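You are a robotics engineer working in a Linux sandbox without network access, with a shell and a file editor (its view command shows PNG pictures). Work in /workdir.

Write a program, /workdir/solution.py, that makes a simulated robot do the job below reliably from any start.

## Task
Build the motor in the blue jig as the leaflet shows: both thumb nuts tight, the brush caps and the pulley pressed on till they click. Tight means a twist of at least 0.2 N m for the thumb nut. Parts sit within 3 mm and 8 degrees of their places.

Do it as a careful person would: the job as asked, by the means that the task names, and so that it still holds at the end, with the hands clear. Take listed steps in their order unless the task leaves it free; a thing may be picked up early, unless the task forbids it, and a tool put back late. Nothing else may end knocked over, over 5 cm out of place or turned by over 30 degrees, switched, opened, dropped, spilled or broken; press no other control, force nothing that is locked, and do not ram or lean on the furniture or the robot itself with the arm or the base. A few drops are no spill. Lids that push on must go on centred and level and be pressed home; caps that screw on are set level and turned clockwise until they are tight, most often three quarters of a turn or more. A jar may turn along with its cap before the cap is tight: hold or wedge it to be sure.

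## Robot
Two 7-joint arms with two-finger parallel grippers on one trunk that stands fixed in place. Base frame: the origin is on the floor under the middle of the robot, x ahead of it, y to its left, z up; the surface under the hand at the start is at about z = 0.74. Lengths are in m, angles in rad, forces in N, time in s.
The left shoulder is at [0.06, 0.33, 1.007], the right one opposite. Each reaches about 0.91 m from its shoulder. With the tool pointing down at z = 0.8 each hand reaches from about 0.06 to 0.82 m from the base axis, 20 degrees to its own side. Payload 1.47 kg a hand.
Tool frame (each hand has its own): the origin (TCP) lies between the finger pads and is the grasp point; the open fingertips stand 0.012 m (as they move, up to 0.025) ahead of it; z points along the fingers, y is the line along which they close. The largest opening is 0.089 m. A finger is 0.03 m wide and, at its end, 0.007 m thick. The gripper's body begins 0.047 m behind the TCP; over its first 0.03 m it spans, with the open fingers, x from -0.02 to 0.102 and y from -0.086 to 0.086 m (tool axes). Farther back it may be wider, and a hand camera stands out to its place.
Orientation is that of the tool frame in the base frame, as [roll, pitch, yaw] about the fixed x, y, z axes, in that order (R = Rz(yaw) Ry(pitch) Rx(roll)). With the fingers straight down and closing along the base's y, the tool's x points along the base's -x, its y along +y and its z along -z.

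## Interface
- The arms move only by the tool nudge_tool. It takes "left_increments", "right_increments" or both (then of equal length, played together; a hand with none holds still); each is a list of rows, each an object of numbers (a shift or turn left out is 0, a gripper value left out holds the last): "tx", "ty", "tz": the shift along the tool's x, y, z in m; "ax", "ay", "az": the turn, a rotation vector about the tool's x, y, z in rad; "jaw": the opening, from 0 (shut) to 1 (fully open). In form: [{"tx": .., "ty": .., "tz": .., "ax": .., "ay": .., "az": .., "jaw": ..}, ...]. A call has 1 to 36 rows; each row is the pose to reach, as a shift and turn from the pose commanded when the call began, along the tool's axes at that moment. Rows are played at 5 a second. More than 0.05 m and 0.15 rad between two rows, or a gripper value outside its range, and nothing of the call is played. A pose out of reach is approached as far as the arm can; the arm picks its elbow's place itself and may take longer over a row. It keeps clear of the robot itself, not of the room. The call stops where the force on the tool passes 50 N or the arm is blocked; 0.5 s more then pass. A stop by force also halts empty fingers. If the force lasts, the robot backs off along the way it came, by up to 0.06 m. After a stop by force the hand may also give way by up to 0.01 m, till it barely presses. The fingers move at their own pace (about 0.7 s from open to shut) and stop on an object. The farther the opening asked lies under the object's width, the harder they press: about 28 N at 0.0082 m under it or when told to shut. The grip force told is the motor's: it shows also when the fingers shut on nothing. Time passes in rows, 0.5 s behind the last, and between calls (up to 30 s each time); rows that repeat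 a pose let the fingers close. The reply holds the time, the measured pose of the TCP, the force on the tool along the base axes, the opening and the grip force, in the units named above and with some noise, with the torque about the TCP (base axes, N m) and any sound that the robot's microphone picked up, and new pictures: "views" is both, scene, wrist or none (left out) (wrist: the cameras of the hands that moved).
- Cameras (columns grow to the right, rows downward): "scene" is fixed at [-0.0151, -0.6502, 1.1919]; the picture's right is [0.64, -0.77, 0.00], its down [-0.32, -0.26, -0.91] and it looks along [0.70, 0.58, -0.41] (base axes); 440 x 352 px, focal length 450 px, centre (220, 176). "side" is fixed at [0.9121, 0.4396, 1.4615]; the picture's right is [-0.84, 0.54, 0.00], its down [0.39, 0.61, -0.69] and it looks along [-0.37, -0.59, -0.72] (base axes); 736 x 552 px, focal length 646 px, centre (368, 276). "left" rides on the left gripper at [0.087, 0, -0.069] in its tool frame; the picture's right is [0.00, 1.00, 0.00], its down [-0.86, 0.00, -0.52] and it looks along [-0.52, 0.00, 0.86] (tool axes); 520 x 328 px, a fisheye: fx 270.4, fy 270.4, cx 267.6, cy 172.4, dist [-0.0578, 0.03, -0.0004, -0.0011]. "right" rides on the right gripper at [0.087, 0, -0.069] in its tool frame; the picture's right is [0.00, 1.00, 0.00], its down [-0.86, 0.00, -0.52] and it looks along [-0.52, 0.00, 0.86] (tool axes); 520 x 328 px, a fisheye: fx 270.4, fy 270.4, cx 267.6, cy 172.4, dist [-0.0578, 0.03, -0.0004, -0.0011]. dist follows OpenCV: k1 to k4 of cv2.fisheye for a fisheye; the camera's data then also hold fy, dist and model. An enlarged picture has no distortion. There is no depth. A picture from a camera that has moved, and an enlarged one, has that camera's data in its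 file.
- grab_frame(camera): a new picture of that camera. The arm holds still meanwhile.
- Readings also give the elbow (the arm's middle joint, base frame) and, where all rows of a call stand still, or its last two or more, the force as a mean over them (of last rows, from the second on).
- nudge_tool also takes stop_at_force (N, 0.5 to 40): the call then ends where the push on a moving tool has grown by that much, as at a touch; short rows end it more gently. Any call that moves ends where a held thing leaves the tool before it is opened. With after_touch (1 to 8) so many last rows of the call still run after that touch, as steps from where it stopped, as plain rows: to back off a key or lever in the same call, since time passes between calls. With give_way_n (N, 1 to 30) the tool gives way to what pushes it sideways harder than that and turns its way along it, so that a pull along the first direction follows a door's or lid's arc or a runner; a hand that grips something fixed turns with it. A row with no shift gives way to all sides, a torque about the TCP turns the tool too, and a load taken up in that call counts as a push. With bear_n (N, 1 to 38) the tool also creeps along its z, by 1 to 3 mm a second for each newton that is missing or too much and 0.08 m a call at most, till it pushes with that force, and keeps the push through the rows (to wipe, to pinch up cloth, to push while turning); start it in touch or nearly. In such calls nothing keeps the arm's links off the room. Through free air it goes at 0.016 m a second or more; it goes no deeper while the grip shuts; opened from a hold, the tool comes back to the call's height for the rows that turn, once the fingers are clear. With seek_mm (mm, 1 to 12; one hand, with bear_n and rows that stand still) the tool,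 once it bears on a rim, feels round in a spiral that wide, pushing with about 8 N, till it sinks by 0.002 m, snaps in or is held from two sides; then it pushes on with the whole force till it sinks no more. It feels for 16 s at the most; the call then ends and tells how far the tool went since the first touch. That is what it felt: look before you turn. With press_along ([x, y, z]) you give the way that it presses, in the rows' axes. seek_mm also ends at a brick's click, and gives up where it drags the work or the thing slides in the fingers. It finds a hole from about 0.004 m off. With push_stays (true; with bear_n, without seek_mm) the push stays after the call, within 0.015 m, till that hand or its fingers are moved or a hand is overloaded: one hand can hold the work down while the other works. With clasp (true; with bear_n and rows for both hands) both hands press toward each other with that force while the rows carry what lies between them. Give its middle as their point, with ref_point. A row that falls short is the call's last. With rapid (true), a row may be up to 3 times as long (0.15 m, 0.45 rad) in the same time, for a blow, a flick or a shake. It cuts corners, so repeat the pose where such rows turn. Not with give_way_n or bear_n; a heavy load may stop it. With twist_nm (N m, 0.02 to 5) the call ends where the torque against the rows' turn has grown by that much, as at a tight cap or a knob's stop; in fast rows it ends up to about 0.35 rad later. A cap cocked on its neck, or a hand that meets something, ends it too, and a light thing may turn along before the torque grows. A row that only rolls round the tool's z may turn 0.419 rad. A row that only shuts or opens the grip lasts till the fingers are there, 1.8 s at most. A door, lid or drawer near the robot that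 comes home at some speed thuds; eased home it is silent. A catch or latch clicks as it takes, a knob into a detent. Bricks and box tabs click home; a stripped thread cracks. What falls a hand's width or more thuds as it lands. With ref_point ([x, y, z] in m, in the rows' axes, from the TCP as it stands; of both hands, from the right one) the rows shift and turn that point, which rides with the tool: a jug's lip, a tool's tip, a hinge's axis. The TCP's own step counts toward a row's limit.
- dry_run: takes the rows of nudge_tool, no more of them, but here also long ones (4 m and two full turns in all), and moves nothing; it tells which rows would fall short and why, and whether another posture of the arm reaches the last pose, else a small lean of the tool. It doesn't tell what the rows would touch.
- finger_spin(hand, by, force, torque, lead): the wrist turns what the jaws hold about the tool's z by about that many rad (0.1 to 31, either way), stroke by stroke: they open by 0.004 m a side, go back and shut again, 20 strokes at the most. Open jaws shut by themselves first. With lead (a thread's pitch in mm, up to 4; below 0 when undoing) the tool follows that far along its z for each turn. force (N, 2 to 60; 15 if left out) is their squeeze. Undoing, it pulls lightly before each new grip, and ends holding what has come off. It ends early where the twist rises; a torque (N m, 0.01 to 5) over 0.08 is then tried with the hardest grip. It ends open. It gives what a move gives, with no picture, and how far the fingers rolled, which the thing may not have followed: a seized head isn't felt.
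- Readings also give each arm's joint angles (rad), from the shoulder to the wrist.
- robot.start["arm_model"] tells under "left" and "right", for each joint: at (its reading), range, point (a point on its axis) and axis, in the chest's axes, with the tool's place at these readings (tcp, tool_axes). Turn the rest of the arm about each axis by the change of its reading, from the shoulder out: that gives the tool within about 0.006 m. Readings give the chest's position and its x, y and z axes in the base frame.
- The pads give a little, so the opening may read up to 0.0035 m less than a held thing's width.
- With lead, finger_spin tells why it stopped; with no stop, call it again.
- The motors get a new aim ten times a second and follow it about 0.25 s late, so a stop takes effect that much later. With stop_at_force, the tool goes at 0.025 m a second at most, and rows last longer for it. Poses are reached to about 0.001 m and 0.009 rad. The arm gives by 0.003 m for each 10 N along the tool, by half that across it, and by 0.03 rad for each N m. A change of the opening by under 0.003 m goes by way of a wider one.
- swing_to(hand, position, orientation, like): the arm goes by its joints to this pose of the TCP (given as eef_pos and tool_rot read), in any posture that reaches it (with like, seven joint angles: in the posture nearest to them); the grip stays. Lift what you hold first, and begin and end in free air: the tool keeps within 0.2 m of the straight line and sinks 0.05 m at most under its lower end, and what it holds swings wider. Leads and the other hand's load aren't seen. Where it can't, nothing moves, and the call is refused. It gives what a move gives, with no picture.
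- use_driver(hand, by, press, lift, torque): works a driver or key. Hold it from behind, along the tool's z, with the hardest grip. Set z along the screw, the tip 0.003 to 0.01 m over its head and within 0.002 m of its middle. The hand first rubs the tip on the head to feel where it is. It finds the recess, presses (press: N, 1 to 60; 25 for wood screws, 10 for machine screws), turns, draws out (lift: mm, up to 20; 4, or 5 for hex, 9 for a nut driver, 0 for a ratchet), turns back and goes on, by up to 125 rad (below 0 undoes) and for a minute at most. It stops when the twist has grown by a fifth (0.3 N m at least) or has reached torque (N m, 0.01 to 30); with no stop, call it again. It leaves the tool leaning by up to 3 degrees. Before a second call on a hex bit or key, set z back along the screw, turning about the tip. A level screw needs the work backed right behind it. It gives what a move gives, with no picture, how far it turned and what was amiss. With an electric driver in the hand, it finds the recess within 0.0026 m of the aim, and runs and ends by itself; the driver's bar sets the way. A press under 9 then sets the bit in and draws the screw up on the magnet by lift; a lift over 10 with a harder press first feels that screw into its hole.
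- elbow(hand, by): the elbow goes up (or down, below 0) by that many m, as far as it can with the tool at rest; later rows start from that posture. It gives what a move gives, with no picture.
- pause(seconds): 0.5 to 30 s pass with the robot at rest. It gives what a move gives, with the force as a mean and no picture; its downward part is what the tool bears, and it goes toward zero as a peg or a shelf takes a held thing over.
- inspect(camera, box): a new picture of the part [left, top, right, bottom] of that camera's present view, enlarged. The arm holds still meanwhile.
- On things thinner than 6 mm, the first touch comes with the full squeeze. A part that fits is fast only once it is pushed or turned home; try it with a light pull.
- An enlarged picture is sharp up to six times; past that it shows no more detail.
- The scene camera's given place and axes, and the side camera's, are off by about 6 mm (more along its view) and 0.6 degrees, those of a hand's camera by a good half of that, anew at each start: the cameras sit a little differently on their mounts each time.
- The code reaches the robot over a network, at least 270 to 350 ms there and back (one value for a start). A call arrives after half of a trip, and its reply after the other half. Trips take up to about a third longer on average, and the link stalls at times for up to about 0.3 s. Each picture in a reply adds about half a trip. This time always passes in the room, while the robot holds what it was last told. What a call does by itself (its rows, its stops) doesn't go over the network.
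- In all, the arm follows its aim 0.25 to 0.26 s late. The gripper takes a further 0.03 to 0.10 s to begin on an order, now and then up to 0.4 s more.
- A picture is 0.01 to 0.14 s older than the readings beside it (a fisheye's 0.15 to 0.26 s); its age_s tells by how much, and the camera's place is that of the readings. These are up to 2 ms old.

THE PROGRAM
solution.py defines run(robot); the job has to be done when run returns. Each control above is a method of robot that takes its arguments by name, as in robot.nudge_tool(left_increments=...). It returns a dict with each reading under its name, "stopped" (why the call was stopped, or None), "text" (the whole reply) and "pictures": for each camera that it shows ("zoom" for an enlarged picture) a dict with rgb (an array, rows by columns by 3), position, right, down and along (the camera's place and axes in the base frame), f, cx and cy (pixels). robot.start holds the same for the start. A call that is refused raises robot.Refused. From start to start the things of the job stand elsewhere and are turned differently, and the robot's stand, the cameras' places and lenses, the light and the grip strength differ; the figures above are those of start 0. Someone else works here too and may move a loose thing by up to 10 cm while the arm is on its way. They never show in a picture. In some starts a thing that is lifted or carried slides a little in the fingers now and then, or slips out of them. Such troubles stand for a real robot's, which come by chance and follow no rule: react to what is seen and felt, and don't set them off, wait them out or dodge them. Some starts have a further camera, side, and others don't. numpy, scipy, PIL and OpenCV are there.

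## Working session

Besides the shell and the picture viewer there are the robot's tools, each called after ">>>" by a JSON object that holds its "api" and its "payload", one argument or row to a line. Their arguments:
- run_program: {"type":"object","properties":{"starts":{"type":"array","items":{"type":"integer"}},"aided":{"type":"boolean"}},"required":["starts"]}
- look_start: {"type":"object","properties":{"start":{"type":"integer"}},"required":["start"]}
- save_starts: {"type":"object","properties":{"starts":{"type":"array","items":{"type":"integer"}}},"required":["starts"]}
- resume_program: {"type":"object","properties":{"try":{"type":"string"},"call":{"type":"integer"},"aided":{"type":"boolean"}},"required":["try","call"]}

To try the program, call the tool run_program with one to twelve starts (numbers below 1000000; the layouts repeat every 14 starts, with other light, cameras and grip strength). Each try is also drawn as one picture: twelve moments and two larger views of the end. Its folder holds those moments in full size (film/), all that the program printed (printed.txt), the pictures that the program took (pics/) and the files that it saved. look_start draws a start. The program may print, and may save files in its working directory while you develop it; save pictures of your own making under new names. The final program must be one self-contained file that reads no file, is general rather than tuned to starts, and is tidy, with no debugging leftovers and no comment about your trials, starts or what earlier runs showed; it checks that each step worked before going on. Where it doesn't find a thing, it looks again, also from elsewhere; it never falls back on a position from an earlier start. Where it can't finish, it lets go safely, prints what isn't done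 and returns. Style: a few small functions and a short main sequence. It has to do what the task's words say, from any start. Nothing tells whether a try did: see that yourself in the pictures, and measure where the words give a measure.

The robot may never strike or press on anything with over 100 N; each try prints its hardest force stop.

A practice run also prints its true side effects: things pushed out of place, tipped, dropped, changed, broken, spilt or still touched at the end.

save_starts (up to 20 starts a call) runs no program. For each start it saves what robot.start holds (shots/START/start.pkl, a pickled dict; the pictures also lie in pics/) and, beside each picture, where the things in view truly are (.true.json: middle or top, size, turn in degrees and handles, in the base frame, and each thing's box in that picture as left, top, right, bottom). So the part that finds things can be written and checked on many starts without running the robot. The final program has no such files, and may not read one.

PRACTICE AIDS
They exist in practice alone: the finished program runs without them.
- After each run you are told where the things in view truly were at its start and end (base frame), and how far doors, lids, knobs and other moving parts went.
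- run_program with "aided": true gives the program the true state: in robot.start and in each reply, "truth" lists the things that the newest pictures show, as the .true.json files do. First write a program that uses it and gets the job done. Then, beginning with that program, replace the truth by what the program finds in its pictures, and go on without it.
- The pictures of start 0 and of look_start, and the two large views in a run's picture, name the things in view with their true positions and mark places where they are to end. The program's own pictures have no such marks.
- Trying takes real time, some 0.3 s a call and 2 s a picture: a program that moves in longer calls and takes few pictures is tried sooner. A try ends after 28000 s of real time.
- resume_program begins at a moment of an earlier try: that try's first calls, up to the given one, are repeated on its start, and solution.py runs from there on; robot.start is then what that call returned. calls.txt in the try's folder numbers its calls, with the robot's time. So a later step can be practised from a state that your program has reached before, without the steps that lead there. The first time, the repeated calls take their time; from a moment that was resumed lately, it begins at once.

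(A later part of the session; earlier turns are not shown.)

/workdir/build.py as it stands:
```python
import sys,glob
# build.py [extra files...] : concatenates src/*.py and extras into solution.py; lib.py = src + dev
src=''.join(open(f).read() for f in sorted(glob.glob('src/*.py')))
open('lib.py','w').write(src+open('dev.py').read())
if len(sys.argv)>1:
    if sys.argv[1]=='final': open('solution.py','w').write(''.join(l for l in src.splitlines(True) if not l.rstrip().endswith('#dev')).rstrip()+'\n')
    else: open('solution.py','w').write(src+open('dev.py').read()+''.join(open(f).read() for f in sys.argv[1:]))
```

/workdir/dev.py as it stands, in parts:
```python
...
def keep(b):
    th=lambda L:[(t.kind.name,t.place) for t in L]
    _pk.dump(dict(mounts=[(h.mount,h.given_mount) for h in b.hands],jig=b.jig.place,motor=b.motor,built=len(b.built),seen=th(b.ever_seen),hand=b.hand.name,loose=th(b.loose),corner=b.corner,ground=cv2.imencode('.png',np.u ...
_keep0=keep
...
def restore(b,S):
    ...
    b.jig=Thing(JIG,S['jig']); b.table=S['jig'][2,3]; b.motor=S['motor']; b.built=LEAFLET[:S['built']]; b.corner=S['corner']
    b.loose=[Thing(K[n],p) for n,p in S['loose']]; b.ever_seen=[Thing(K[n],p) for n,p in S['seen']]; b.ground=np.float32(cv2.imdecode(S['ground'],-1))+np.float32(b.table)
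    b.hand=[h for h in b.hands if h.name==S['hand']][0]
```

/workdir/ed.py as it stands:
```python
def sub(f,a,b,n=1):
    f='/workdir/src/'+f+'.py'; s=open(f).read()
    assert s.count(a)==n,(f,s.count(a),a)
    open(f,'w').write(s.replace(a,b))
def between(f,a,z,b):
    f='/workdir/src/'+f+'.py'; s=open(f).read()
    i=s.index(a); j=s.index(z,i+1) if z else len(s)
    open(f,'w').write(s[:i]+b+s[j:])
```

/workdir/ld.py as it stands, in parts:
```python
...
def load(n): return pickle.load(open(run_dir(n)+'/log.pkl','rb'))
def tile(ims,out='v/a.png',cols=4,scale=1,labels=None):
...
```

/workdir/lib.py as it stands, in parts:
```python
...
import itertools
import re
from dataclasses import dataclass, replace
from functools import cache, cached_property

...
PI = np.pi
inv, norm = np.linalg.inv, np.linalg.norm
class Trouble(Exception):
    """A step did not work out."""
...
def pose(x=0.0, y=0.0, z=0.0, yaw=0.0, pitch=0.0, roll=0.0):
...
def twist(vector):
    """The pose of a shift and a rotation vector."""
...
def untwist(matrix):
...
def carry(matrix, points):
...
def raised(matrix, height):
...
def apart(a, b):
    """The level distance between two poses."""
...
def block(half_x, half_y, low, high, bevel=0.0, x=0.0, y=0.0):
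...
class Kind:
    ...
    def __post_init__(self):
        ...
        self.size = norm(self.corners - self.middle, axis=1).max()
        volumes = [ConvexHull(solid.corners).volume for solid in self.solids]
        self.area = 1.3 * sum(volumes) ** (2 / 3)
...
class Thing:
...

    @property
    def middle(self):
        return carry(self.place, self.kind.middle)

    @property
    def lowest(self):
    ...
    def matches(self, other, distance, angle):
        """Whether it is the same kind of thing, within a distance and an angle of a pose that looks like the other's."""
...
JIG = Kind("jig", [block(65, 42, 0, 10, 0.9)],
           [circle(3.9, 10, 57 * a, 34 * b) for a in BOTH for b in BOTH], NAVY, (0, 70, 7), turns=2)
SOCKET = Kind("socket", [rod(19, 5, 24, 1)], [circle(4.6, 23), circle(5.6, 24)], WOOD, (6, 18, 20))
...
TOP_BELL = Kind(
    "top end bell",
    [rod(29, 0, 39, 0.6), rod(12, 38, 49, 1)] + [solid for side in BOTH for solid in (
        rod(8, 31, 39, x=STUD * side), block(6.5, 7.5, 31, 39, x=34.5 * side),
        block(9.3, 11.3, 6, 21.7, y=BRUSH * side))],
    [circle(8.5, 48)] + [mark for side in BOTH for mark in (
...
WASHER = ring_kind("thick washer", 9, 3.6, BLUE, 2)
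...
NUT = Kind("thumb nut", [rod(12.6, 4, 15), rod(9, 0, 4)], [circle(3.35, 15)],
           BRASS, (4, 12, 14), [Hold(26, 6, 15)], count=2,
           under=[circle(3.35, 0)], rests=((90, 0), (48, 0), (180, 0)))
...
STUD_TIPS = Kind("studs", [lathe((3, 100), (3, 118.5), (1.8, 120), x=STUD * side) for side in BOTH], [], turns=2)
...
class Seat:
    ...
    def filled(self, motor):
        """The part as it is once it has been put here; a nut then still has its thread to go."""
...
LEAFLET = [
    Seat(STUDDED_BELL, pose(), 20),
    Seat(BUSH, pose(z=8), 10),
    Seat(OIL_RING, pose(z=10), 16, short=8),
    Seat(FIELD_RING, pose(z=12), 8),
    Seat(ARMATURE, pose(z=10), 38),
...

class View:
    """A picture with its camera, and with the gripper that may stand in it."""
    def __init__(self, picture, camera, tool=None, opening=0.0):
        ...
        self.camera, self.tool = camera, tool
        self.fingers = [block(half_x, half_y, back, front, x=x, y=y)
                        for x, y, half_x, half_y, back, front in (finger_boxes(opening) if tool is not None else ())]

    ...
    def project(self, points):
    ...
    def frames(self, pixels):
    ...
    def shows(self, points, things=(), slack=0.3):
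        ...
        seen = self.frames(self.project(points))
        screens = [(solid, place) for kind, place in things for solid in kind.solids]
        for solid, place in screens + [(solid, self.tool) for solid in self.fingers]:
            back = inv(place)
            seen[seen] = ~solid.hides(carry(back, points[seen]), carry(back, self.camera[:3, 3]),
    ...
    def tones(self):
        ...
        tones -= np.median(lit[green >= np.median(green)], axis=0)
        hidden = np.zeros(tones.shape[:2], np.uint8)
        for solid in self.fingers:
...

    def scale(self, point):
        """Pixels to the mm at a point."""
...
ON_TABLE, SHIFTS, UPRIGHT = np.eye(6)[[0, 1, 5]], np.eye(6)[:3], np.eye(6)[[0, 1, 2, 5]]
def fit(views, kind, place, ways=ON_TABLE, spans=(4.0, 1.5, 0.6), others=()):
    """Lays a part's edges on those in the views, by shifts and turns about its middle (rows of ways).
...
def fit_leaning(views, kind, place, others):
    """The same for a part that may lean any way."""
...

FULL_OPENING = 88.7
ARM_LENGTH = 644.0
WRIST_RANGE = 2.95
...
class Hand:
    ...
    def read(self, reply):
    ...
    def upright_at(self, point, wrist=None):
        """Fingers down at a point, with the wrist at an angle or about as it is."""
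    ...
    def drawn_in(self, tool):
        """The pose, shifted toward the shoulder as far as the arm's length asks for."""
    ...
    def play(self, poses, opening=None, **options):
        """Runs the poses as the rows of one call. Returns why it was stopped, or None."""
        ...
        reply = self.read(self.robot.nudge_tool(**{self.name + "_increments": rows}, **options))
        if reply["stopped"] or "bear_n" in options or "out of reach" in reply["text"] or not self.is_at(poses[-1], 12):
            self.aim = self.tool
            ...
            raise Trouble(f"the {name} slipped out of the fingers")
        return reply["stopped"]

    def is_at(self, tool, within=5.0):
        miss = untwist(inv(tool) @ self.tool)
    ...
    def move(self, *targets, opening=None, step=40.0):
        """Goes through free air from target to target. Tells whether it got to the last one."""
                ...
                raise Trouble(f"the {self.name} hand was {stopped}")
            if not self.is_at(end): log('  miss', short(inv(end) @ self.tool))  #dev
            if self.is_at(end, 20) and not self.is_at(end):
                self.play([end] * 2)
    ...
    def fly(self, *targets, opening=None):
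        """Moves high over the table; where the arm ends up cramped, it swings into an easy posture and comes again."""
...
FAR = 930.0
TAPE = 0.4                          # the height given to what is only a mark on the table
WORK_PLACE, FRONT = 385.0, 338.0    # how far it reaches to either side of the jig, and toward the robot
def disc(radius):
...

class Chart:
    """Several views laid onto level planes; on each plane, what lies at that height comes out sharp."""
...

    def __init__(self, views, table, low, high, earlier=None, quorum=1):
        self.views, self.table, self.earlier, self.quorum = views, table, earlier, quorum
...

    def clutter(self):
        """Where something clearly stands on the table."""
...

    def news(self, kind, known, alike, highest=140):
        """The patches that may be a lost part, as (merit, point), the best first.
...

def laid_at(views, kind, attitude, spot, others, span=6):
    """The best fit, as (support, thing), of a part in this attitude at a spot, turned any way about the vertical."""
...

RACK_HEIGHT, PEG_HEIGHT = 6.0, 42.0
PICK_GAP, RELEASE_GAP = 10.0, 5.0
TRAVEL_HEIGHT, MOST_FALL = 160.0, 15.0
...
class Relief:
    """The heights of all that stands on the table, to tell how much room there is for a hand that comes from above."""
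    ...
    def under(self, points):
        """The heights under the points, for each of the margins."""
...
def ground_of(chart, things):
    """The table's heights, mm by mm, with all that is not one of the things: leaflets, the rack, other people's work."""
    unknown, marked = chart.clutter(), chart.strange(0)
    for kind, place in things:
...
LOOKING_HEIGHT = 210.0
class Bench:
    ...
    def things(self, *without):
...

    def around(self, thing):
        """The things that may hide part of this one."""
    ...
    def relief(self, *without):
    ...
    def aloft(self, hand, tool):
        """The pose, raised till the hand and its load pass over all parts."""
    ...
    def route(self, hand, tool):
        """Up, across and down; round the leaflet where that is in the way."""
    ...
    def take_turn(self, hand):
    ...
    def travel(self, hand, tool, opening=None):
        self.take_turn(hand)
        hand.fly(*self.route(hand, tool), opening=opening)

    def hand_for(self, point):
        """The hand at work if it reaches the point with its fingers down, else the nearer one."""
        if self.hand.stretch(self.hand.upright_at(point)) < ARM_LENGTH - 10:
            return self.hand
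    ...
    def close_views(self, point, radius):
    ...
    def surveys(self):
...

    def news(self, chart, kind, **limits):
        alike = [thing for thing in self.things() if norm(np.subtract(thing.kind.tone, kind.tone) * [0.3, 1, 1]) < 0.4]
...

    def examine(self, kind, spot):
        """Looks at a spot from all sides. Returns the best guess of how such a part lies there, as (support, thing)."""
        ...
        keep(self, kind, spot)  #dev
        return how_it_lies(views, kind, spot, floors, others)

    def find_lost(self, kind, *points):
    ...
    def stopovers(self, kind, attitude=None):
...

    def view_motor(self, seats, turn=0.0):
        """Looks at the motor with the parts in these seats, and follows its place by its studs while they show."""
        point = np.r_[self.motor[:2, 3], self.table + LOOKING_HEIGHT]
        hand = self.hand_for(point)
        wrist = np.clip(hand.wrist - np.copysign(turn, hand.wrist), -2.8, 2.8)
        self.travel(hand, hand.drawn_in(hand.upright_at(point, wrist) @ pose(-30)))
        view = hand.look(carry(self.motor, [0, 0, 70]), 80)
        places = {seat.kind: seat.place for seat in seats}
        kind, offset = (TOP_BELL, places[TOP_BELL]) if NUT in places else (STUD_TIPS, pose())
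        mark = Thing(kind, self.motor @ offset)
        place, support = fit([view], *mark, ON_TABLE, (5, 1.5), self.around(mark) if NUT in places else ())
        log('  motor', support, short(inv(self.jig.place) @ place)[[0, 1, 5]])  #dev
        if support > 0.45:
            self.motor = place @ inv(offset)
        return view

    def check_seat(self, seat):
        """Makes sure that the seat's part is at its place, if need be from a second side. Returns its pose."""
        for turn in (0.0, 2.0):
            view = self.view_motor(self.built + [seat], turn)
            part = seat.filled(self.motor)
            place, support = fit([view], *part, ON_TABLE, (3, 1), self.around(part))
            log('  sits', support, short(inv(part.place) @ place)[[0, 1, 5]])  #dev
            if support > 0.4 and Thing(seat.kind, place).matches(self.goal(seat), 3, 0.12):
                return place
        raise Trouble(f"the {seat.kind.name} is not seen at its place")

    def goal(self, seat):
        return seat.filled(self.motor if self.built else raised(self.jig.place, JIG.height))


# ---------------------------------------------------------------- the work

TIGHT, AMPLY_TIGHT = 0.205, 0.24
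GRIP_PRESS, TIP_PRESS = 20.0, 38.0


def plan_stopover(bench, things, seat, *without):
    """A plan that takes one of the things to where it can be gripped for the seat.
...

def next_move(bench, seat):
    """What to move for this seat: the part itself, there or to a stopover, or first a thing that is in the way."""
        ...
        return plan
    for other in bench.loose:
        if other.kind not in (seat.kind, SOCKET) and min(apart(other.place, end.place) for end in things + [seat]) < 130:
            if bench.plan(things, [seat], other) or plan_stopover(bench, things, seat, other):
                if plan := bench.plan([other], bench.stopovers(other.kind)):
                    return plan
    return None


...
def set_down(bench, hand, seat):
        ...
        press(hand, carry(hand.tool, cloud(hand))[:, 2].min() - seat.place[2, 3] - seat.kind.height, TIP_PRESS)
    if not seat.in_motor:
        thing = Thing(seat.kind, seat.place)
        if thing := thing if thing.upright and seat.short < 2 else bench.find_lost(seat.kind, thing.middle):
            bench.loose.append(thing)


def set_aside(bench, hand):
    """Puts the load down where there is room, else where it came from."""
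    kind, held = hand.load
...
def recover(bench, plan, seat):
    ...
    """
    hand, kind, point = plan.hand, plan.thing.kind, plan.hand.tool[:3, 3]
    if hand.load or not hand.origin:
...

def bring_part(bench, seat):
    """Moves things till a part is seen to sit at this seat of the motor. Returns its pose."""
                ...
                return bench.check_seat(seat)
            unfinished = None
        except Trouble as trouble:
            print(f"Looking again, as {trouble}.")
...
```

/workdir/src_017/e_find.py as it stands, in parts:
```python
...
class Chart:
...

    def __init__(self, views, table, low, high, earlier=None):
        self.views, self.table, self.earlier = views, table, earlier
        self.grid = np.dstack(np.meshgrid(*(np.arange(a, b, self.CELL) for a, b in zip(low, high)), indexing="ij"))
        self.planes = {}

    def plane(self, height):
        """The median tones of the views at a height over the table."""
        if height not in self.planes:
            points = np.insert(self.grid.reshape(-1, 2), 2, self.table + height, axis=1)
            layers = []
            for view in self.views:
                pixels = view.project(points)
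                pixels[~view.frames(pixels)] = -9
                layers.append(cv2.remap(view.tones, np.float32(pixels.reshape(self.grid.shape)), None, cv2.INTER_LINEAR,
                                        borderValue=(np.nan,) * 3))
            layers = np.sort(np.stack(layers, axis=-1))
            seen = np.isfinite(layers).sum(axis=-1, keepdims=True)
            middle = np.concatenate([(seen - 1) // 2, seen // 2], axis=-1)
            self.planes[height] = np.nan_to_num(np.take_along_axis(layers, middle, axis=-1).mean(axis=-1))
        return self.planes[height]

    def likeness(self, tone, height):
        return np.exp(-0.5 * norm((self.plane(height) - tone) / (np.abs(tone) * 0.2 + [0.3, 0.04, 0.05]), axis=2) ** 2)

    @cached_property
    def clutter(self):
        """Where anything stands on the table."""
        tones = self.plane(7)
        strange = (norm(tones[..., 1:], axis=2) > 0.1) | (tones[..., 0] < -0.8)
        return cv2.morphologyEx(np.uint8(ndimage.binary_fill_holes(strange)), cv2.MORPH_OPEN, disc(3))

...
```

```bash
cd /workdir && export OMP_NUM_THREADS=1 && cp -r src src_019 && cat > t.py <<'E'
from ed import *
sub('a_geom','import re\n','import re\nfrom copy import copy\n')
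sub('b_parts','''        volumes = [''','''        self.thinnest = min(np.ptp(solid.corners[:, :2], axis=0).min() for solid in self.solids)
        volumes = [''')
f='c_view'
sub(f,'''        self.fingers = [block(half_x, half_y, back, front, x=x, y=y)
''','''        self.fingers = [(block(half_x, half_y, back, front, x=x, y=y), tool)
''')
sub(f,'''        screens = [(solid, place) for kind, place in things for solid in kind.solids]
        for solid, place in screens + [(solid, self.tool) for solid in self.fingers]:
''','''        for solid, place in bodies(things) + self.fingers:
''')
sub(f,'''class View:''','''def bodies(things):
    return [(solid, place) for kind, place in things for solid in kind.solids]


def likeness(tones, tone):
    return np.exp(-0.5 * norm((tones - tone) / (np.abs(tone) * 0.2 + [0.3, 0.04, 0.05]), axis=-1) ** 2)


class View:''')
between(f,'''        hidden = np.zeros(tones.shape''','''    def scale''','''        tones[self.silhouette(self.fingers, 4)] = np.nan
        return tones

    def silhouette(self, solids, margin=0):
        mask = np.zeros(self.rgb.shape[:2], np.uint8)
        for solid, place in solids:
            cv2.fillConvexPoly(mask, cv2.convexHull(np.int32(self.project(carry(place, solid.corners)).clip(-2e4, 2e4))), 1)
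        return cv2.dilate(mask, np.ones((2 * margin + 1,) * 2)) > 0

    def without(self, things):
        """The same view with the things blotted out of its tones."""
        view = copy(self)
        view.tones = np.where(self.silhouette(bodies(things), 4)[..., None], np.float32(np.nan), self.tones)
        return view

''')
f='e_find'
between(f,'''    def __init__(self, views, table''','''    def clutter''','''    def __init__(self, views, table, low, high, earlier=None):
        self.views, self.table, self.earlier = views, table, earlier
        self.grid = np.dstack(np.meshgrid(*(np.arange(a, b, self.CELL) for a, b in zip(low, high)), indexing="ij"))
        self.planes = {}

    def layers(self, views, height):
        """The tones of each view at a height over the table; nan where it shows nothing."""
        points = np.insert(self.grid.reshape(-1, 2), 2, self.table + height, axis=1)
        layers = []
        for view in views:
            pixels = view.project(points)
            pixels[~view.frames(pixels)] = -9
            layers.append(cv2.remap(view.tones, np.float32(pixels.reshape(self.grid.shape)), None, cv2.INTER_LINEAR,
                                    borderValue=(np.nan,) * 3))
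        return np.array(layers)

    def plane(self, height):
        if height not in self.planes:
            self.planes[height] = median(self.layers(self.views, height))
        return self.planes[height]

    def likeness(self, tone, height):
        return likeness(self.plane(height), tone)

    def strange(self, things=()):
        """Where, for all the views can tell, something other than these things covers the table."""
        amounts = norm(self.layers([view.without(things) for view in self.views], 3) * np.float32([0.2, 1, 1]), axis=3)
        return np.sum(amounts > 0.07, axis=0) > np.maximum(1, 0.8 * np.isfinite(amounts).sum(axis=0))

''')
sub(f,'''class Chart:''','''def median(layers, quorum=1):
    """The median of those layers that are not nan; 0 where these are too few."""
    seen = np.isfinite(layers).sum(axis=0)
    middle = np.take_along_axis(np.sort(layers, axis=0), np.array([(seen - 1) // 2, seen // 2]), axis=0)
    return np.where(seen < quorum, 0, middle).mean(axis=0)


class Chart:''')
between(f,'''    def news(self''','''def laid_at''','''    def news(self, kind, things, known, highest):
        """The patches that may be a lost part, as (merit, point), the best first; known are the heights of all else.

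        Such a patch lies where the table should be bare, or has the part's tone and rests on something that has not.
        """
        alike = [thing for thing in things if norm(np.subtract(thing.kind.tone, kind.tone) * [0.3, 1, 1]) < 0.4]
        views, bare, found = [view.without(alike) for view in self.views], known < self.table + TAPE / 2, []
        new = ndimage.binary_fill_holes(self.strange(things) & bare)
        for height in range(8, highest, 6):
            like = ndimage.binary_fill_holes(likeness(median(self.layers(views, height), 3), kind.tone) > 0.15)
            perched = like & (self.table + height < known + np.where(bare, 10, kind.size + 8))
            labels, count = ndimage.label(cv2.morphologyEx(np.uint8(new | perched), cv2.MORPH_OPEN, disc(2)))
            for patch in (labels == label for label in range(1, count + 1)):
                share = patch.sum() * self.CELL ** 2 / kind.area
                found.append((min(share, 4 / share) * (like[patch].mean() + 0.6 * new[patch].mean()),
                              np.r_[self.grid[patch].mean(axis=0), self.table + height]))
            new[:] = False
        best = []
        for merit, spot in sorted(found, key=lambda hit: -hit[0]):
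            if merit > 0.2 and all(norm((spot - other)[:2]) > kind.size for _, other in best):
                best.append((merit, spot))
        return best


def tone_share(views, thing):
    """How much of the thing's silhouette has its tone."""
    tones = np.vstack([view.tones[view.silhouette(bodies([thing]))] for view in views])
    return np.sum(likeness(tones, thing.kind.tone) > 0.03) / max(len(tones), 1)


def how_it_lies(views, kind, spot, floors, others):
    """The best guess, as (support, thing), for a part near a spot that may lie any way up, and lean on other things."""
    guesses = []
    for attitude in map(kind.resting, [pose()] + kind.toppled):
        centre = carry(attitude, kind.centre)
        for z in [floors[0] + centre[2]] + [spot[2]] * bool(floors[1] > floors[0] + 1):
            guesses.append(laid_at(views, kind, pose(*-centre) @ attitude, (*spot[:2], z), others, kind.size / 6 + 4))
    found = [(0.0, None)]
    for _, guess in sorted(guesses, key=lambda hit: -hit[0])[:3]:
        place, support = fit_leaning(views, *guess, others)
        # The outline of many a part is the same upside down; only its bore or its carbon tells.
        for place, support in (place, support), fit(views, kind, place @ kind.flip, np.eye(6), (1.2, 0.6), others):
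            thing = Thing(kind, place @ kind.flip if kind.reversible and place[2, 2] < 0 else place)
            log('   lean', kind.name, support, tone_share(views, thing), short(place))  #dev
            if thing.lowest > floors[0] - 2.5 and not any(thing.matches(other, 5, PI) for other in others):
                found.append((support * min(1.0, 0.6 + 4 * tone_share(views, thing)) - 0.02 * place[2, 2], thing))
    return max(found, key=lambda hit: hit[0])


''')
sub('f_plan','chart.strange(0)','chart.strange()')
f='d_hand'
between(f,'''        if reply["stopped"] or "bear_n"''','''        return reply["stopped"]''','''        astray = not (self.is_at(poses[-1], 12) or self.presses)
        if reply["stopped"] or "bear_n" in options or "out of reach" in reply["text"] or astray:
            self.aim = self.tool
        else:
            # The hand lands a little off at random, so one reading tells only part of where it is aimed.
            self.aim = poses[-1] @ twist(untwist(inv(poses[-1]) @ self.tool) * 0.35 * (not self.presses))
        if self.load and (self.opening < self.load.kind.thinnest - PAD_GIVE or "left the tool" in reply["text"]):
            name, self.load = self.load.kind.name, None
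            self.play([raised(self.aim, 2)] * 2, self.opening + 6)
            raise Trouble(f"the {name} slipped out of the fingers")
''')
sub(f,'''    def is_at(self''','''    @property
    def presses(self):
        return norm(self.force) > 7

    def is_at(self''')
sub(f,'''FULL_OPENING = 88.7
''','''FULL_OPENING, PAD_GIVE = 88.7, 3.6
''')
sub(f,'''if self.is_at(end, 20) and not self.is_at(end):''','''if self.is_at(end, 20) and not (self.is_at(end) or self.presses):''')
sub(f,'''short(inv(end) @ self.tool))  #dev''','''short(inv(end) @ self.tool), self.force)  #dev''')
f='g_bench'
sub(f,'''        self.take_turn(hand)
        hand.fly(*self.route(hand, tool), opening=opening)
''','''        self.take_turn(hand)
        up = self.aloft(hand, hand.aim)
        if opening and opening > hand.opening + 3 and not hand.is_at(up, 20):
            hand.move(up)
        hand.fly(*self.route(hand, tool), opening=opening)
''')
between(f,'''    def news(self, chart''','''    def examine''','''    def news(self, chart, kind, highest):
        return chart.news(kind, self.things(), list(self.relief().under(chart.grid))[1], highest)

    def likely_spots(self, kind, points):
        """Batches of places where something shows that may be a lost part: round these points, or else anywhere."""
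        for index, point in enumerate(points):
            if all(norm(point - earlier) > 60 for earlier in points[:index]):
                views = self.close_views(np.r_[point, self.table + 30], 140)
                keep(self, kind, point)  #dev
                yield self.news(Chart(views, self.table, np.maximum(point - 150, self.corner), point + 150), kind, 140)[:2]
        for chart in self.surveys():
            keep(self, kind, len(chart.views))  #dev
            yield self.news(chart, kind, 21)[:3]

''')
between(f,'''    def view_motor''',None,'''    def view_motor(self, seats, turn=0.0):
        """Looks at the motor with the parts in these seats, and follows its play in the jig by its topmost parts."""
        point = np.r_[self.motor[:2, 3], self.table + LOOKING_HEIGHT]
        hand = self.hand_for(point)
        wrist = np.clip(hand.wrist - np.copysign(turn, hand.wrist), -2.8, 2.8)
        self.travel(hand, hand.drawn_in(hand.upright_at(point, wrist) @ pose(-30)))
        view = hand.look(carry(self.motor, [0, 0, 70]), 80)
        places = {seat.kind: seat.place for seat in seats}
        kind, offset = (TOP_BELL, places[TOP_BELL]) if NUT in places else (STUD_TIPS, pose())
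        mark = Thing(kind, raised(self.jig.place, JIG.height) @ offset)
        place, support = fit([view], *mark, ON_TABLE, (1.8, 0.7), self.around(mark) if NUT in places else ())
        log('  motor', support, short(inv(self.jig.place) @ place)[[0, 1, 5]])  #dev
        if support > 0.5:
            self.motor = place @ inv(offset)
        return view

    def check_seat(self, seat):
        """Makes sure that the seat's part is at its place, if need be from a second side. Returns its pose."""
        for turn in (0.0, 2.0):
            view = self.view_motor(self.built + [seat], turn)
            part = seat.filled(self.motor)
            place, support = fit([view], *part, ON_TABLE, (3, 1), self.around(part))
            log('  sits', support, short(inv(part.place) @ place)[[0, 1, 5]])  #dev
            if support > 0.4 and Thing(seat.kind, place).matches(part, 3, 0.12):
                return place
        raise Trouble(f"the {seat.kind.name} is not seen at its place")

    def seen_at(self, kind, *places):
        """The part, if close views from all sides show it at one of these places, else None."""
        views = self.close_views(carry(places[0], kind.middle), kind.size + 20)
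        others = self.around(Thing(kind, places[0]))
        place, support = max((fit(views, kind, place, np.eye(6), (2.5, 1.2, 0.6), others) for place in places),
                             key=lambda hit: hit[1])
        log('  seen', support, tone_share(views, Thing(kind, place)), short(inv(places[0]) @ place).round(1))  #dev
        return Thing(kind, place) if support > 0.6 and tone_share(views, Thing(kind, place)) > 0.05 else None


''')
f='h_work'
sub(f,'''    if not seat.in_motor:
        thing = Thing(seat.kind, seat.place)
        if thing := thing if thing.upright and seat.short < 2 else bench.find_lost(seat.kind, thing.middle):
            bench.loose.append(thing)
''','')
sub(f,'''    """Puts the load down where there is room, else where it came from."""''','''    """Puts the load down where there is room, else where it came from."""''')
between(f,'''    hand, kind, point = plan.hand''','''def bring_part''','''    hand, kind, part = plan.hand, plan.thing.kind, seat.filled(bench.motor)
    if hand.load or not hand.origin:
        hand.mishaps.append((plan.goal.place if hand.load else plan.start) @ plan.grip)
    if hand.load:
        set_aside(bench, hand)
    point, found = hand.tool[:3, 3], None
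    if plan.goal.in_motor and hand.origin and apart(hand.tool, part.place) < 100:
        found = bench.seen_at(kind, part.place, bench.motor @ raised(seat.place, seat.short))
    found = found or bench.find_lost(kind, point, plan.thing.middle, part.middle)
    if found and found.matches(part, 3, 0.1) and (hand.clicked or not seat.snaps):
        bench.view_motor(bench.built + [seat])
        return found.place
    bench.add(found)
    return None


''')
sub(f,'''            unfinished = None
        except''','''            unfinished, thing = None, Thing(plan.thing.kind, plan.goal.place)
            bench.add(thing if thing.upright and plan.goal.short < 2 else bench.find_lost(thing.kind, thing.middle))
        except''')
sub('g_bench','''    def around(self''','''    def add(self, thing):
        self.loose += [thing] if thing else []

    def around(self''')
sub(f,'''    for other in bench.loose:
        if other.kind not in (seat.kind, SOCKET) and min(apart(other.place, end.place) for end in things + [seat]) < 130:
            if bench.plan(things, [seat], other) or plan_stopover(bench, things, seat, other):
                if plan := bench.plan([other], bench.stopovers(other.kind)):
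                    return plan
    return None
''','''    return plan_making_room(bench, things, seat) if things else None
''')
sub(f,'''def next_move''','''def plan_making_room(bench, things, seat):
    """A plan for the neighbour that must go, along with those nearer still, before one of the things can be taken."""
    def distance(other):
        return min(norm((other.middle - thing.middle)[:2]) for thing in things) - other.kind.size

    near = sorted((other for other in bench.loose if other.kind not in (seat.kind, SOCKET) and distance(other) < 80),
                  key=distance)
    for count in range(1, len(near) + 1):
        if bench.plan(things, [seat], *near[:count]) or plan_stopover(bench, things, seat, *near[:count]):
            for other in reversed(near[:count]):
                if plan := bench.plan([other], bench.stopovers(other.kind)):
                    return plan
    return None


def next_move''')
E
python3 t.py && python3 build.py && cat > ex.py <<'E'
# offline: redo the recorded searches of a run
from mock import *
def exams(d):
    V=views(d)
    for f in sorted(glob.glob(d+'/exam*.pkl'),key=lambda f:int(re.search(r'exam(\d+)',f)[1])):
        S=pickle.load(open(f,'rb')); b=bench_of(0); restore(b,S); n=S['point'] if np.isscalar(S['point']) else 4
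        yield b,K[S['kind']],S['point'],lambda:V[S['view']-n:S['view']],S['view']-1
def lies(b,kind,spot,W):
    b.close_views=lambda *a:W; return b.examine(kind,spot)
lib.keep=lambda *a:0
tilt=lambda P:round(np.degrees(np.arccos(np.clip(P[2,2],-1,1))))
def wide(b,W): x,y=b.jig.place[:2,3]; return Chart(W,b.table,(x-FRONT,y-500),(FAR,y+500))
fm=lambda N:[(round(float(m),2),*q.round().astype(int).tolist()) for m,q in N[:4]]
if __name__=='__main__':
  for d in sys.argv[1:]:
    d,*only=d.split(':')
    for b,kind,p,W,n in exams('runs/'+d):
        if only and str(n) not in only and not ('news' in only and np.size(p)<3): continue
        L=[]; lib.log=lambda *a: L.append('%.2f/%.2f'%a[2:4]) if 'lean' in a[0] else None; t=time.time()
        if np.size(p)==1: print(n,kind.name,'wide',fm(b.news(wide(b,W()),kind,21)))
        elif len(p)==2: print(n,kind.name,'news',fm(b.news(Chart(W(),b.table,np.maximum(p-150,b.corner),p+150),kind,140)),round(time.time()-t))
        else:
            s,th=lies(b,kind,p,W()); print(n,kind.name,'lies',round(s,2),th and (th.middle.round(),tilt(th.place)),*L,round(time.time()-t),flush=True)
E
python3 ex.py 019_start42:news 019_start43:news > o1 2>&1 & OMP_NUM_THREADS=1 python3 /dev/stdin <<'E'
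E
wait; python3 ex.py 019_start44:news 019_start45:news; cat o1
```

```text
48 bronze bush news [(0.93, 565, -95, 771)] 1
107 thrust collar news [] 1
124 thrust collar news [] 0
128 thrust collar news [] 0
202 thick washer news [(1.31, 564, -49, 855)] 0
214 thumb nut news [(2.07, 609, -362, 747), (0.36, 634, -398, 747)] 0
255 thumb nut news [(1.45, 425, -120, 747)] 0
270 thumb nut news [(2.08, 370, -39, 747)] 0
282 thumb nut news [(1.07, 565, -47, 873)] 0
294 thumb nut news [] 0
90 bronze bush news [(0.23, 643, 4, 760)] 0
102 bronze bush news [(0.7, 678, 140, 766)] 0
45 bronze bush news [(2.08, 461, 107, 748), (0.59, 560, 198, 748)] 1
102 stud sleeve news [(2.4, 505, -269, 748)] 0
123 stud sleeve news [(0.25, 564, -98, 796)] 1
135 stud sleeve news [] 0
47 studded end bell news [(2.68, 435, -16, 747)] 0
66 oil ring news [(1.75, 562, 366, 843), (0.73, 572, 293, 747), (0.35, 579, 167, 801)] 0
104 oil ring news [(1.82, 555, 37, 747)] 0
149 field ring news [(0.64, 561, 68, 747)] 0
169 thrust collar news [(2.48, 686, -147, 747)] 0
203 oil ring news [(1.93, 840, -68, 837), (1.58, 837, -36, 819), (1.56, 824, -110, 795), (0.78, 858, -61, 807)] 1
215 oil ring news [(1.04, 705, -152, 747)] 1
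```

```bash
cd /workdir && export OMP_NUM_THREADS=1 && cat > t.py <<'E'
from ex import *
ims=[]
for d,only in (('019_start43',(66,149,203)),('019_start45',(102,))):
    for b,kind,p,W,n in exams('runs/'+d):
        if n not in only: continue
        c=Chart(W(),b.table,np.maximum(p-150,b.corner),p+150); T=c.plane(8)
        a=u8(128+T@np.float32([[90,90,90],[250,-100,-100],[80,80,-250]]))
        k=list(b.relief().under(c.grid))[1]-b.table
        ims+=[a,u8(np.dstack([255*c.strange(b.things()),255*(c.likeness(kind.tone,8)>.15),(k>.2)*100+(k>1)*150]))]
tile(ims,cols=4,scale=2)
E
python3 t.py
```

```text
(no output)
```

View /workdir/v/a.png

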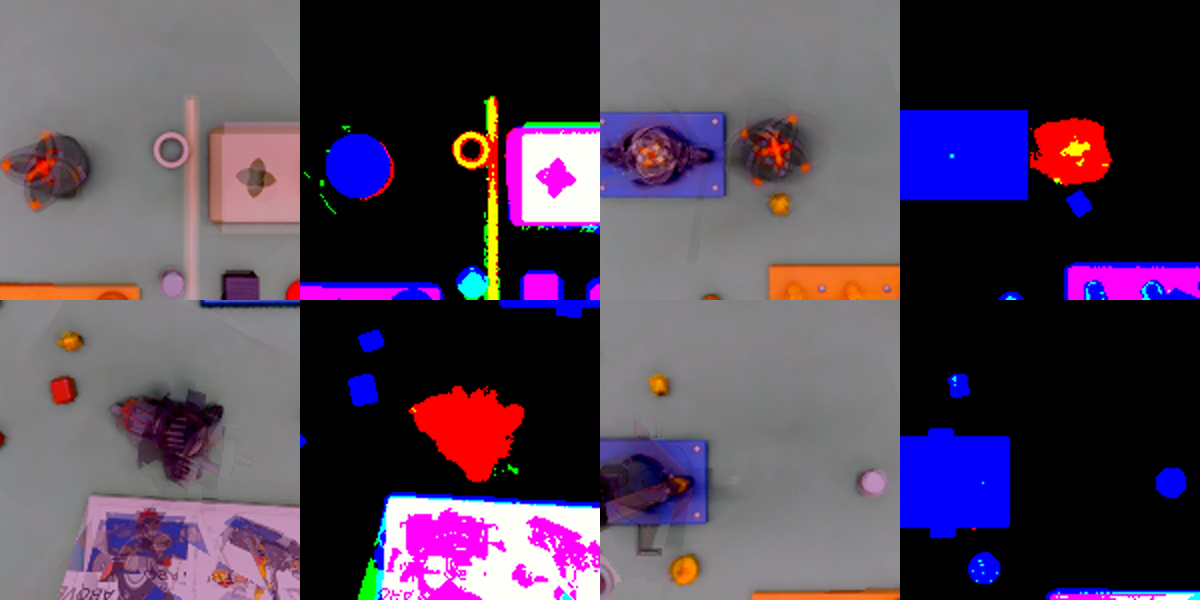

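```bash
cd /workdir && export OMP_NUM_THREADS=1 && cat > t.py <<'E'
from ed import *
f='e_find'
sub(f,'''    def news(self, kind, things, known, highest):
        """The patches that may be a lost part, as (merit, point), the best first; known are the heights of all else.

        Such a patch lies where the table should be bare, or has the part's tone and rests on something that has not.
        """''','''    def news(self, kind, things, ground, known, highest):
        """The patches that may be a lost part, as (merit, point), the best first.

        Such a patch lies where the table should be bare, or has the part's tone and rests on the rack or on a thing.
        Ground and known are the heights without and with the things.
        """''')
sub(f,'''            perched = like & (self.table + height < known + np.where(bare, 10, kind.size + 8))
''','''            perched = like & (self.table + height < ceiling)
''')
sub(f,'''        for height in range(8, highest, 6):''','''        ceiling = known + np.select([bare, (known > ground) | self.rack], [10, kind.size + 8], -np.inf)
        for height in range(8, highest, 6):''')
sub('g_bench','''        return chart.news(kind, self.things(), list(self.relief().under(chart.grid))[1], highest)
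''','''        ground, known = (list(Relief(self.corner, self.ground, things).under(chart.grid))[1] for things in ((), self.things()))
        return chart.news(kind, self.things(), ground, known, highest)
''')
sub(f,'''(known > ground) | self.rack]''','''(known > ground) | (abs(ground - self.table - RACK_HEIGHT) < 1)]''')
sub('f_plan','''RACK_HEIGHT, PEG_HEIGHT = 6.0, 42.0
''','')
sub(f,'''TAPE = 0.4  ''','''RACK_HEIGHT, PEG_HEIGHT = 6.0, 42.0
TAPE = 0.4  ''')
s=open('dev.py').read().replace("np.rint(b.ground-b.table)))[1])","np.rint(10*(b.ground-b.table))))[1],gs=10)").replace("np.float32(cv2.imdecode(S['ground'],-1))","np.float32(cv2.imdecode(S['ground'],-1))/S.get('gs',1)"); open('dev.py','w').write(s)
E
python3 t.py; python3 build.py; cat > t.py <<'E'
from ex import *
V=views('runs/019_start43'); W=views('runs/019_start45')
tile([u8(V[i].rgb) for i in (67,69)]+[u8(W[i].rgb) for i in (175,177)],cols=4,scale=.7)
E
python3 t.py; python3 ex.py 019_start44:52:56:111:132:160:206:218:259 019_start43:66:203 > o1 2>&1 & python3 ex.py 019_start45:130:178 019_start42:163:167 019_start43:51:108:153 018_start17 018_start38; wait; cat o1
```

```text
130 bronze bush lies 0.51 (array([ 753., -218.,  751.]), 177) 0.49/0.70 0.43/0.69 0.48/0.73 0.42/0.67 0.45/0.28 0.36/0.23 10
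178 bronze bush lies 0.73 (array([ 753., -219.,  750.]), 90) 0.53/0.70 0.73/0.82 0.49/0.73 0.47/0.69 0.47/0.66 0.42/0.52 10
163 stud sleeve lies 0.27 (array([802., 329., 747.]), 90) 0.33/0.00 0.35/0.00 0.45/0.00 0.42/0.00 0.26/0.00 0.25/0.00 11
167 stud sleeve lies 0.23 (array([ 601., -303.,  757.]), 86) 0.38/0.00 0.36/0.00 0.38/0.00 0.39/0.00 0.34/0.00 0.31/0.00 8
51 studded end bell lies 0.82 (array([434., -16., 799.]), 0) 0.84/0.73 0.36/0.10 0.84/0.73 0.36/0.10 0.25/0.58 0.09/0.12 18
108 oil ring lies 0.92 (array([555.,  34., 749.]), 19) 0.80/0.56 0.90/0.56 0.83/0.56 0.90/0.56 0.34/0.25 0.36/0.25 11
153 field ring lies 0.82 (array([559.,  68., 765.]), 0) 0.64/0.26 0.80/0.26 0.47/0.23 0.44/0.23 7
42 pulley lies 0.91 (array([471., 201., 751.]), 90) 0.91/0.45 0.89/0.45 0.52/0.36 0.50/0.35 0.53/0.37 0.54/0.37 7
49 stud sleeve lies 0.94 (array([375., 262., 747.]), 90) 0.94/0.95 0.94/0.96 0.28/0.39 0.29/0.39 9
42 thumb nut lies 0.61 (array([400., -55., 752.]), 92) 0.61/0.67 0.51/0.65 0.49/0.54 0.44/0.52 0.44/0.57 0.42/0.54 9
49 field ring lies 0.64 (array([ 364., -238.,  768.]), 89) 0.62/0.15 0.64/0.15 0.44/0.13 0.48/0.13 6
52 bronze bush lies 0.34 (array([449., -34., 754.]), 136) 0.31/0.00 0.21/0.00 0.31/0.00 0.15/0.00 0.54/0.00 0.55/0.00 6
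56 bronze bush lies 0.83 (array([564., -95., 766.]), 1) 0.85/0.63 0.50/0.46 0.58/0.58 0.53/0.59 0.57/0.57 0.48/0.49 9
111 thrust collar lies 0.4 (array([434., -93., 746.]), 29) 0.66/0.00 0.64/0.00 0.59/0.00 0.69/0.00 0.65/0.00 0.71/0.00 6
132 thrust collar lies 0.7 (array([638., -10., 744.]), 19) 0.72/0.54 0.69/0.56 0.57/0.50 0.60/0.45 0.43/0.18 0.34/0.17 8
160 thrust collar lies 0.99 (array([ 224., -232.,  743.]), 0) 0.96/0.69 0.97/0.69 0.51/0.65 0.50/0.65 7
206 thick washer lies 0.95 (array([564., -48., 850.]), 1) 0.91/0.56 0.93/0.56 0.48/0.42 0.45/0.42 0.00/0.00 0.00/0.00 7
218 thumb nut lies 0.62 (array([ 609., -362.,  746.]), 180) 0.66/0.75 0.49/0.72 0.60/0.75 0.56/0.75 0.43/0.55 0.38/0.53 10
259 thumb nut lies 0.61 (array([ 424., -120.,  750.]), 84) 0.61/0.72 0.53/0.70 0.53/0.56 0.50/0.60 0.52/0.63 0.52/0.59 10
66 oil ring news [(0.73, 572, 293, 747), (0.35, 579, 167, 801)] 0
203 oil ring news [(0.96, 887, -243, 747)] 0
```

View /workdir/v/a.png

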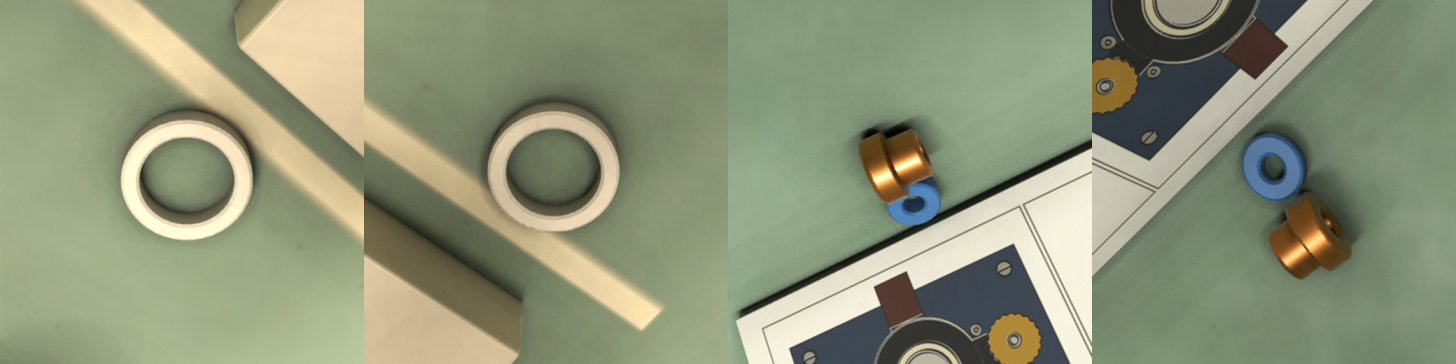

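```bash
cd /workdir && export OMP_NUM_THREADS=1 && cat > t.py <<'E'
from ed import *
sub('g_bench','''        return how_it_lies(views, kind, spot, floors, others)
''','''        support, thing = best = how_it_lies(views, kind, spot, floors, others)
        if 0.3 < support < 0.75:
            again = how_it_lies(views, kind, carry(thing.place, kind.centre), floors, others)
            return max(best, again, key=lambda hit: hit[0])
        return best
''')
E
python3 t.py; python3 build.py; grep found runs/019_start45/out.txt | tail -3;  cat > t.py <<'E'
from ex import *
for b,kind,p,W,n in exams('runs/019_start45'):
    if n not in(130,178): continue
    lib.log=lambda *a:0
    s,th=lies(b,kind,p,W()); print(s,th.middle,short(th.place))
    if n==130: continue
    for t in b.loose:
        if t.kind is WASHER and t.middle[0]>700: t.place[:2,3]=773,-223
        if norm(t.middle-th.middle)<120: print(t.kind.name,t.middle)
    b.loose.append(th); t=time.time(); seat=LEAFLET[10]
    p=next_move(b,replace(seat,place=b.motor@seat.place)); print(time.time()-t,p and (p.thing.kind.name,p.cost,p.hand.name,short(p.grip),short(p.goal.place)))
    print(list(b.relief().under(np.c_[np.arange(740,830,6),np.full(15,-220)]))[0]-b.table)
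E
python3 t.py; cat plant.py
```

```text
[1225 c504 v207] found bronze bush 0.61 [ 753.13 -210.11  750.92   90.95   90.      0.  ]
[1225 c504 v207] found brush cap 0.8 [ 432.28 -107.29  739.92    0.      0.     56.57]
[1225 c504 v207] found thick washer 0.65 [ 772.78 -223.16  739.92    0.      0.      0.  ]
0.8083243367060626 [ 752.91 -218.74  749.84] [ 753.24 -209.74  749.94 -179.86   89.4    88.06]
0.7957960038283097 [ 752.81 -218.65  749.81] [ 753.08 -209.65  749.84  125.14   89.69   33.4 ]
thick washer [ 773.   -223.    743.92]
thick washer [ 640.09 -178.41  743.92]
94.72983241081238 None
[  0.    20.89  20.89  20.89  20.89   8.     8.     8.    22.    36.    54.    72.    90.   108.   126.  ]
# offline: righting plans for toppled parts in a recorded world
from mock import *
lib.log=lambda *a:None
s=int(sys.argv[1]); rng=np.random.default_rng(s)
for kind in [K[n] for n in K if any(a in n for a in sys.argv[2:])] or PARTS:
  for rest,att in zip(kind.rests,kind.toppled):
    b=world(s); stage=[q.kind for q in LEAFLET].index(kind); b.built=LEAFLET[:stage]
    for q in LEAFLET[:stage+1]: b.loose.remove([t for t in b.loose if t.kind is q.kind][0])
    b.loose=[t for t in b.loose if not covers(b.jig,t.middle)]; rel=b.relief()
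    while True:
        T=pose(rng.uniform(330,700),b.jig.place[1,3]+rng.uniform(-250,250),b.table,rng.uniform(0,7))@kind.resting(att)
        if rel.room(carry(raised(T,1),kind.corners)*[1,1,0]+[0,0,b.table+1])>=2: break
    b.loose.append(Thing(kind,T)); out=[]; t0=time.time()
    for _ in range(5):
        th=b.loose[-1]; seat=replace(LEAFLET[stage],place=b.motor@LEAFLET[stage].place)
        p=b.plan([th],[seat]) or plan_stopover(b,[th],seat)
        if not p: out.append('NONE'); break
        out.append('%s%.0f l%.0f>%s f%.0f'%(p.hand.name[0],p.cost,np.degrees(np.arccos(-(p.start@p.grip)[2,2])),'M' if p.goal.in_motor else round(np.degrees(np.arccos(np.clip(p.goal.place[2,2],-1,1)))),p.goal.short))
        if p.goal.in_motor: break
        b.loose[-1]=Thing(kind,p.goal.place)
    print(kind.name,rest,T[:2,3].round(),' | '.join(out),round(time.time()-t0),'s',flush=True)
```

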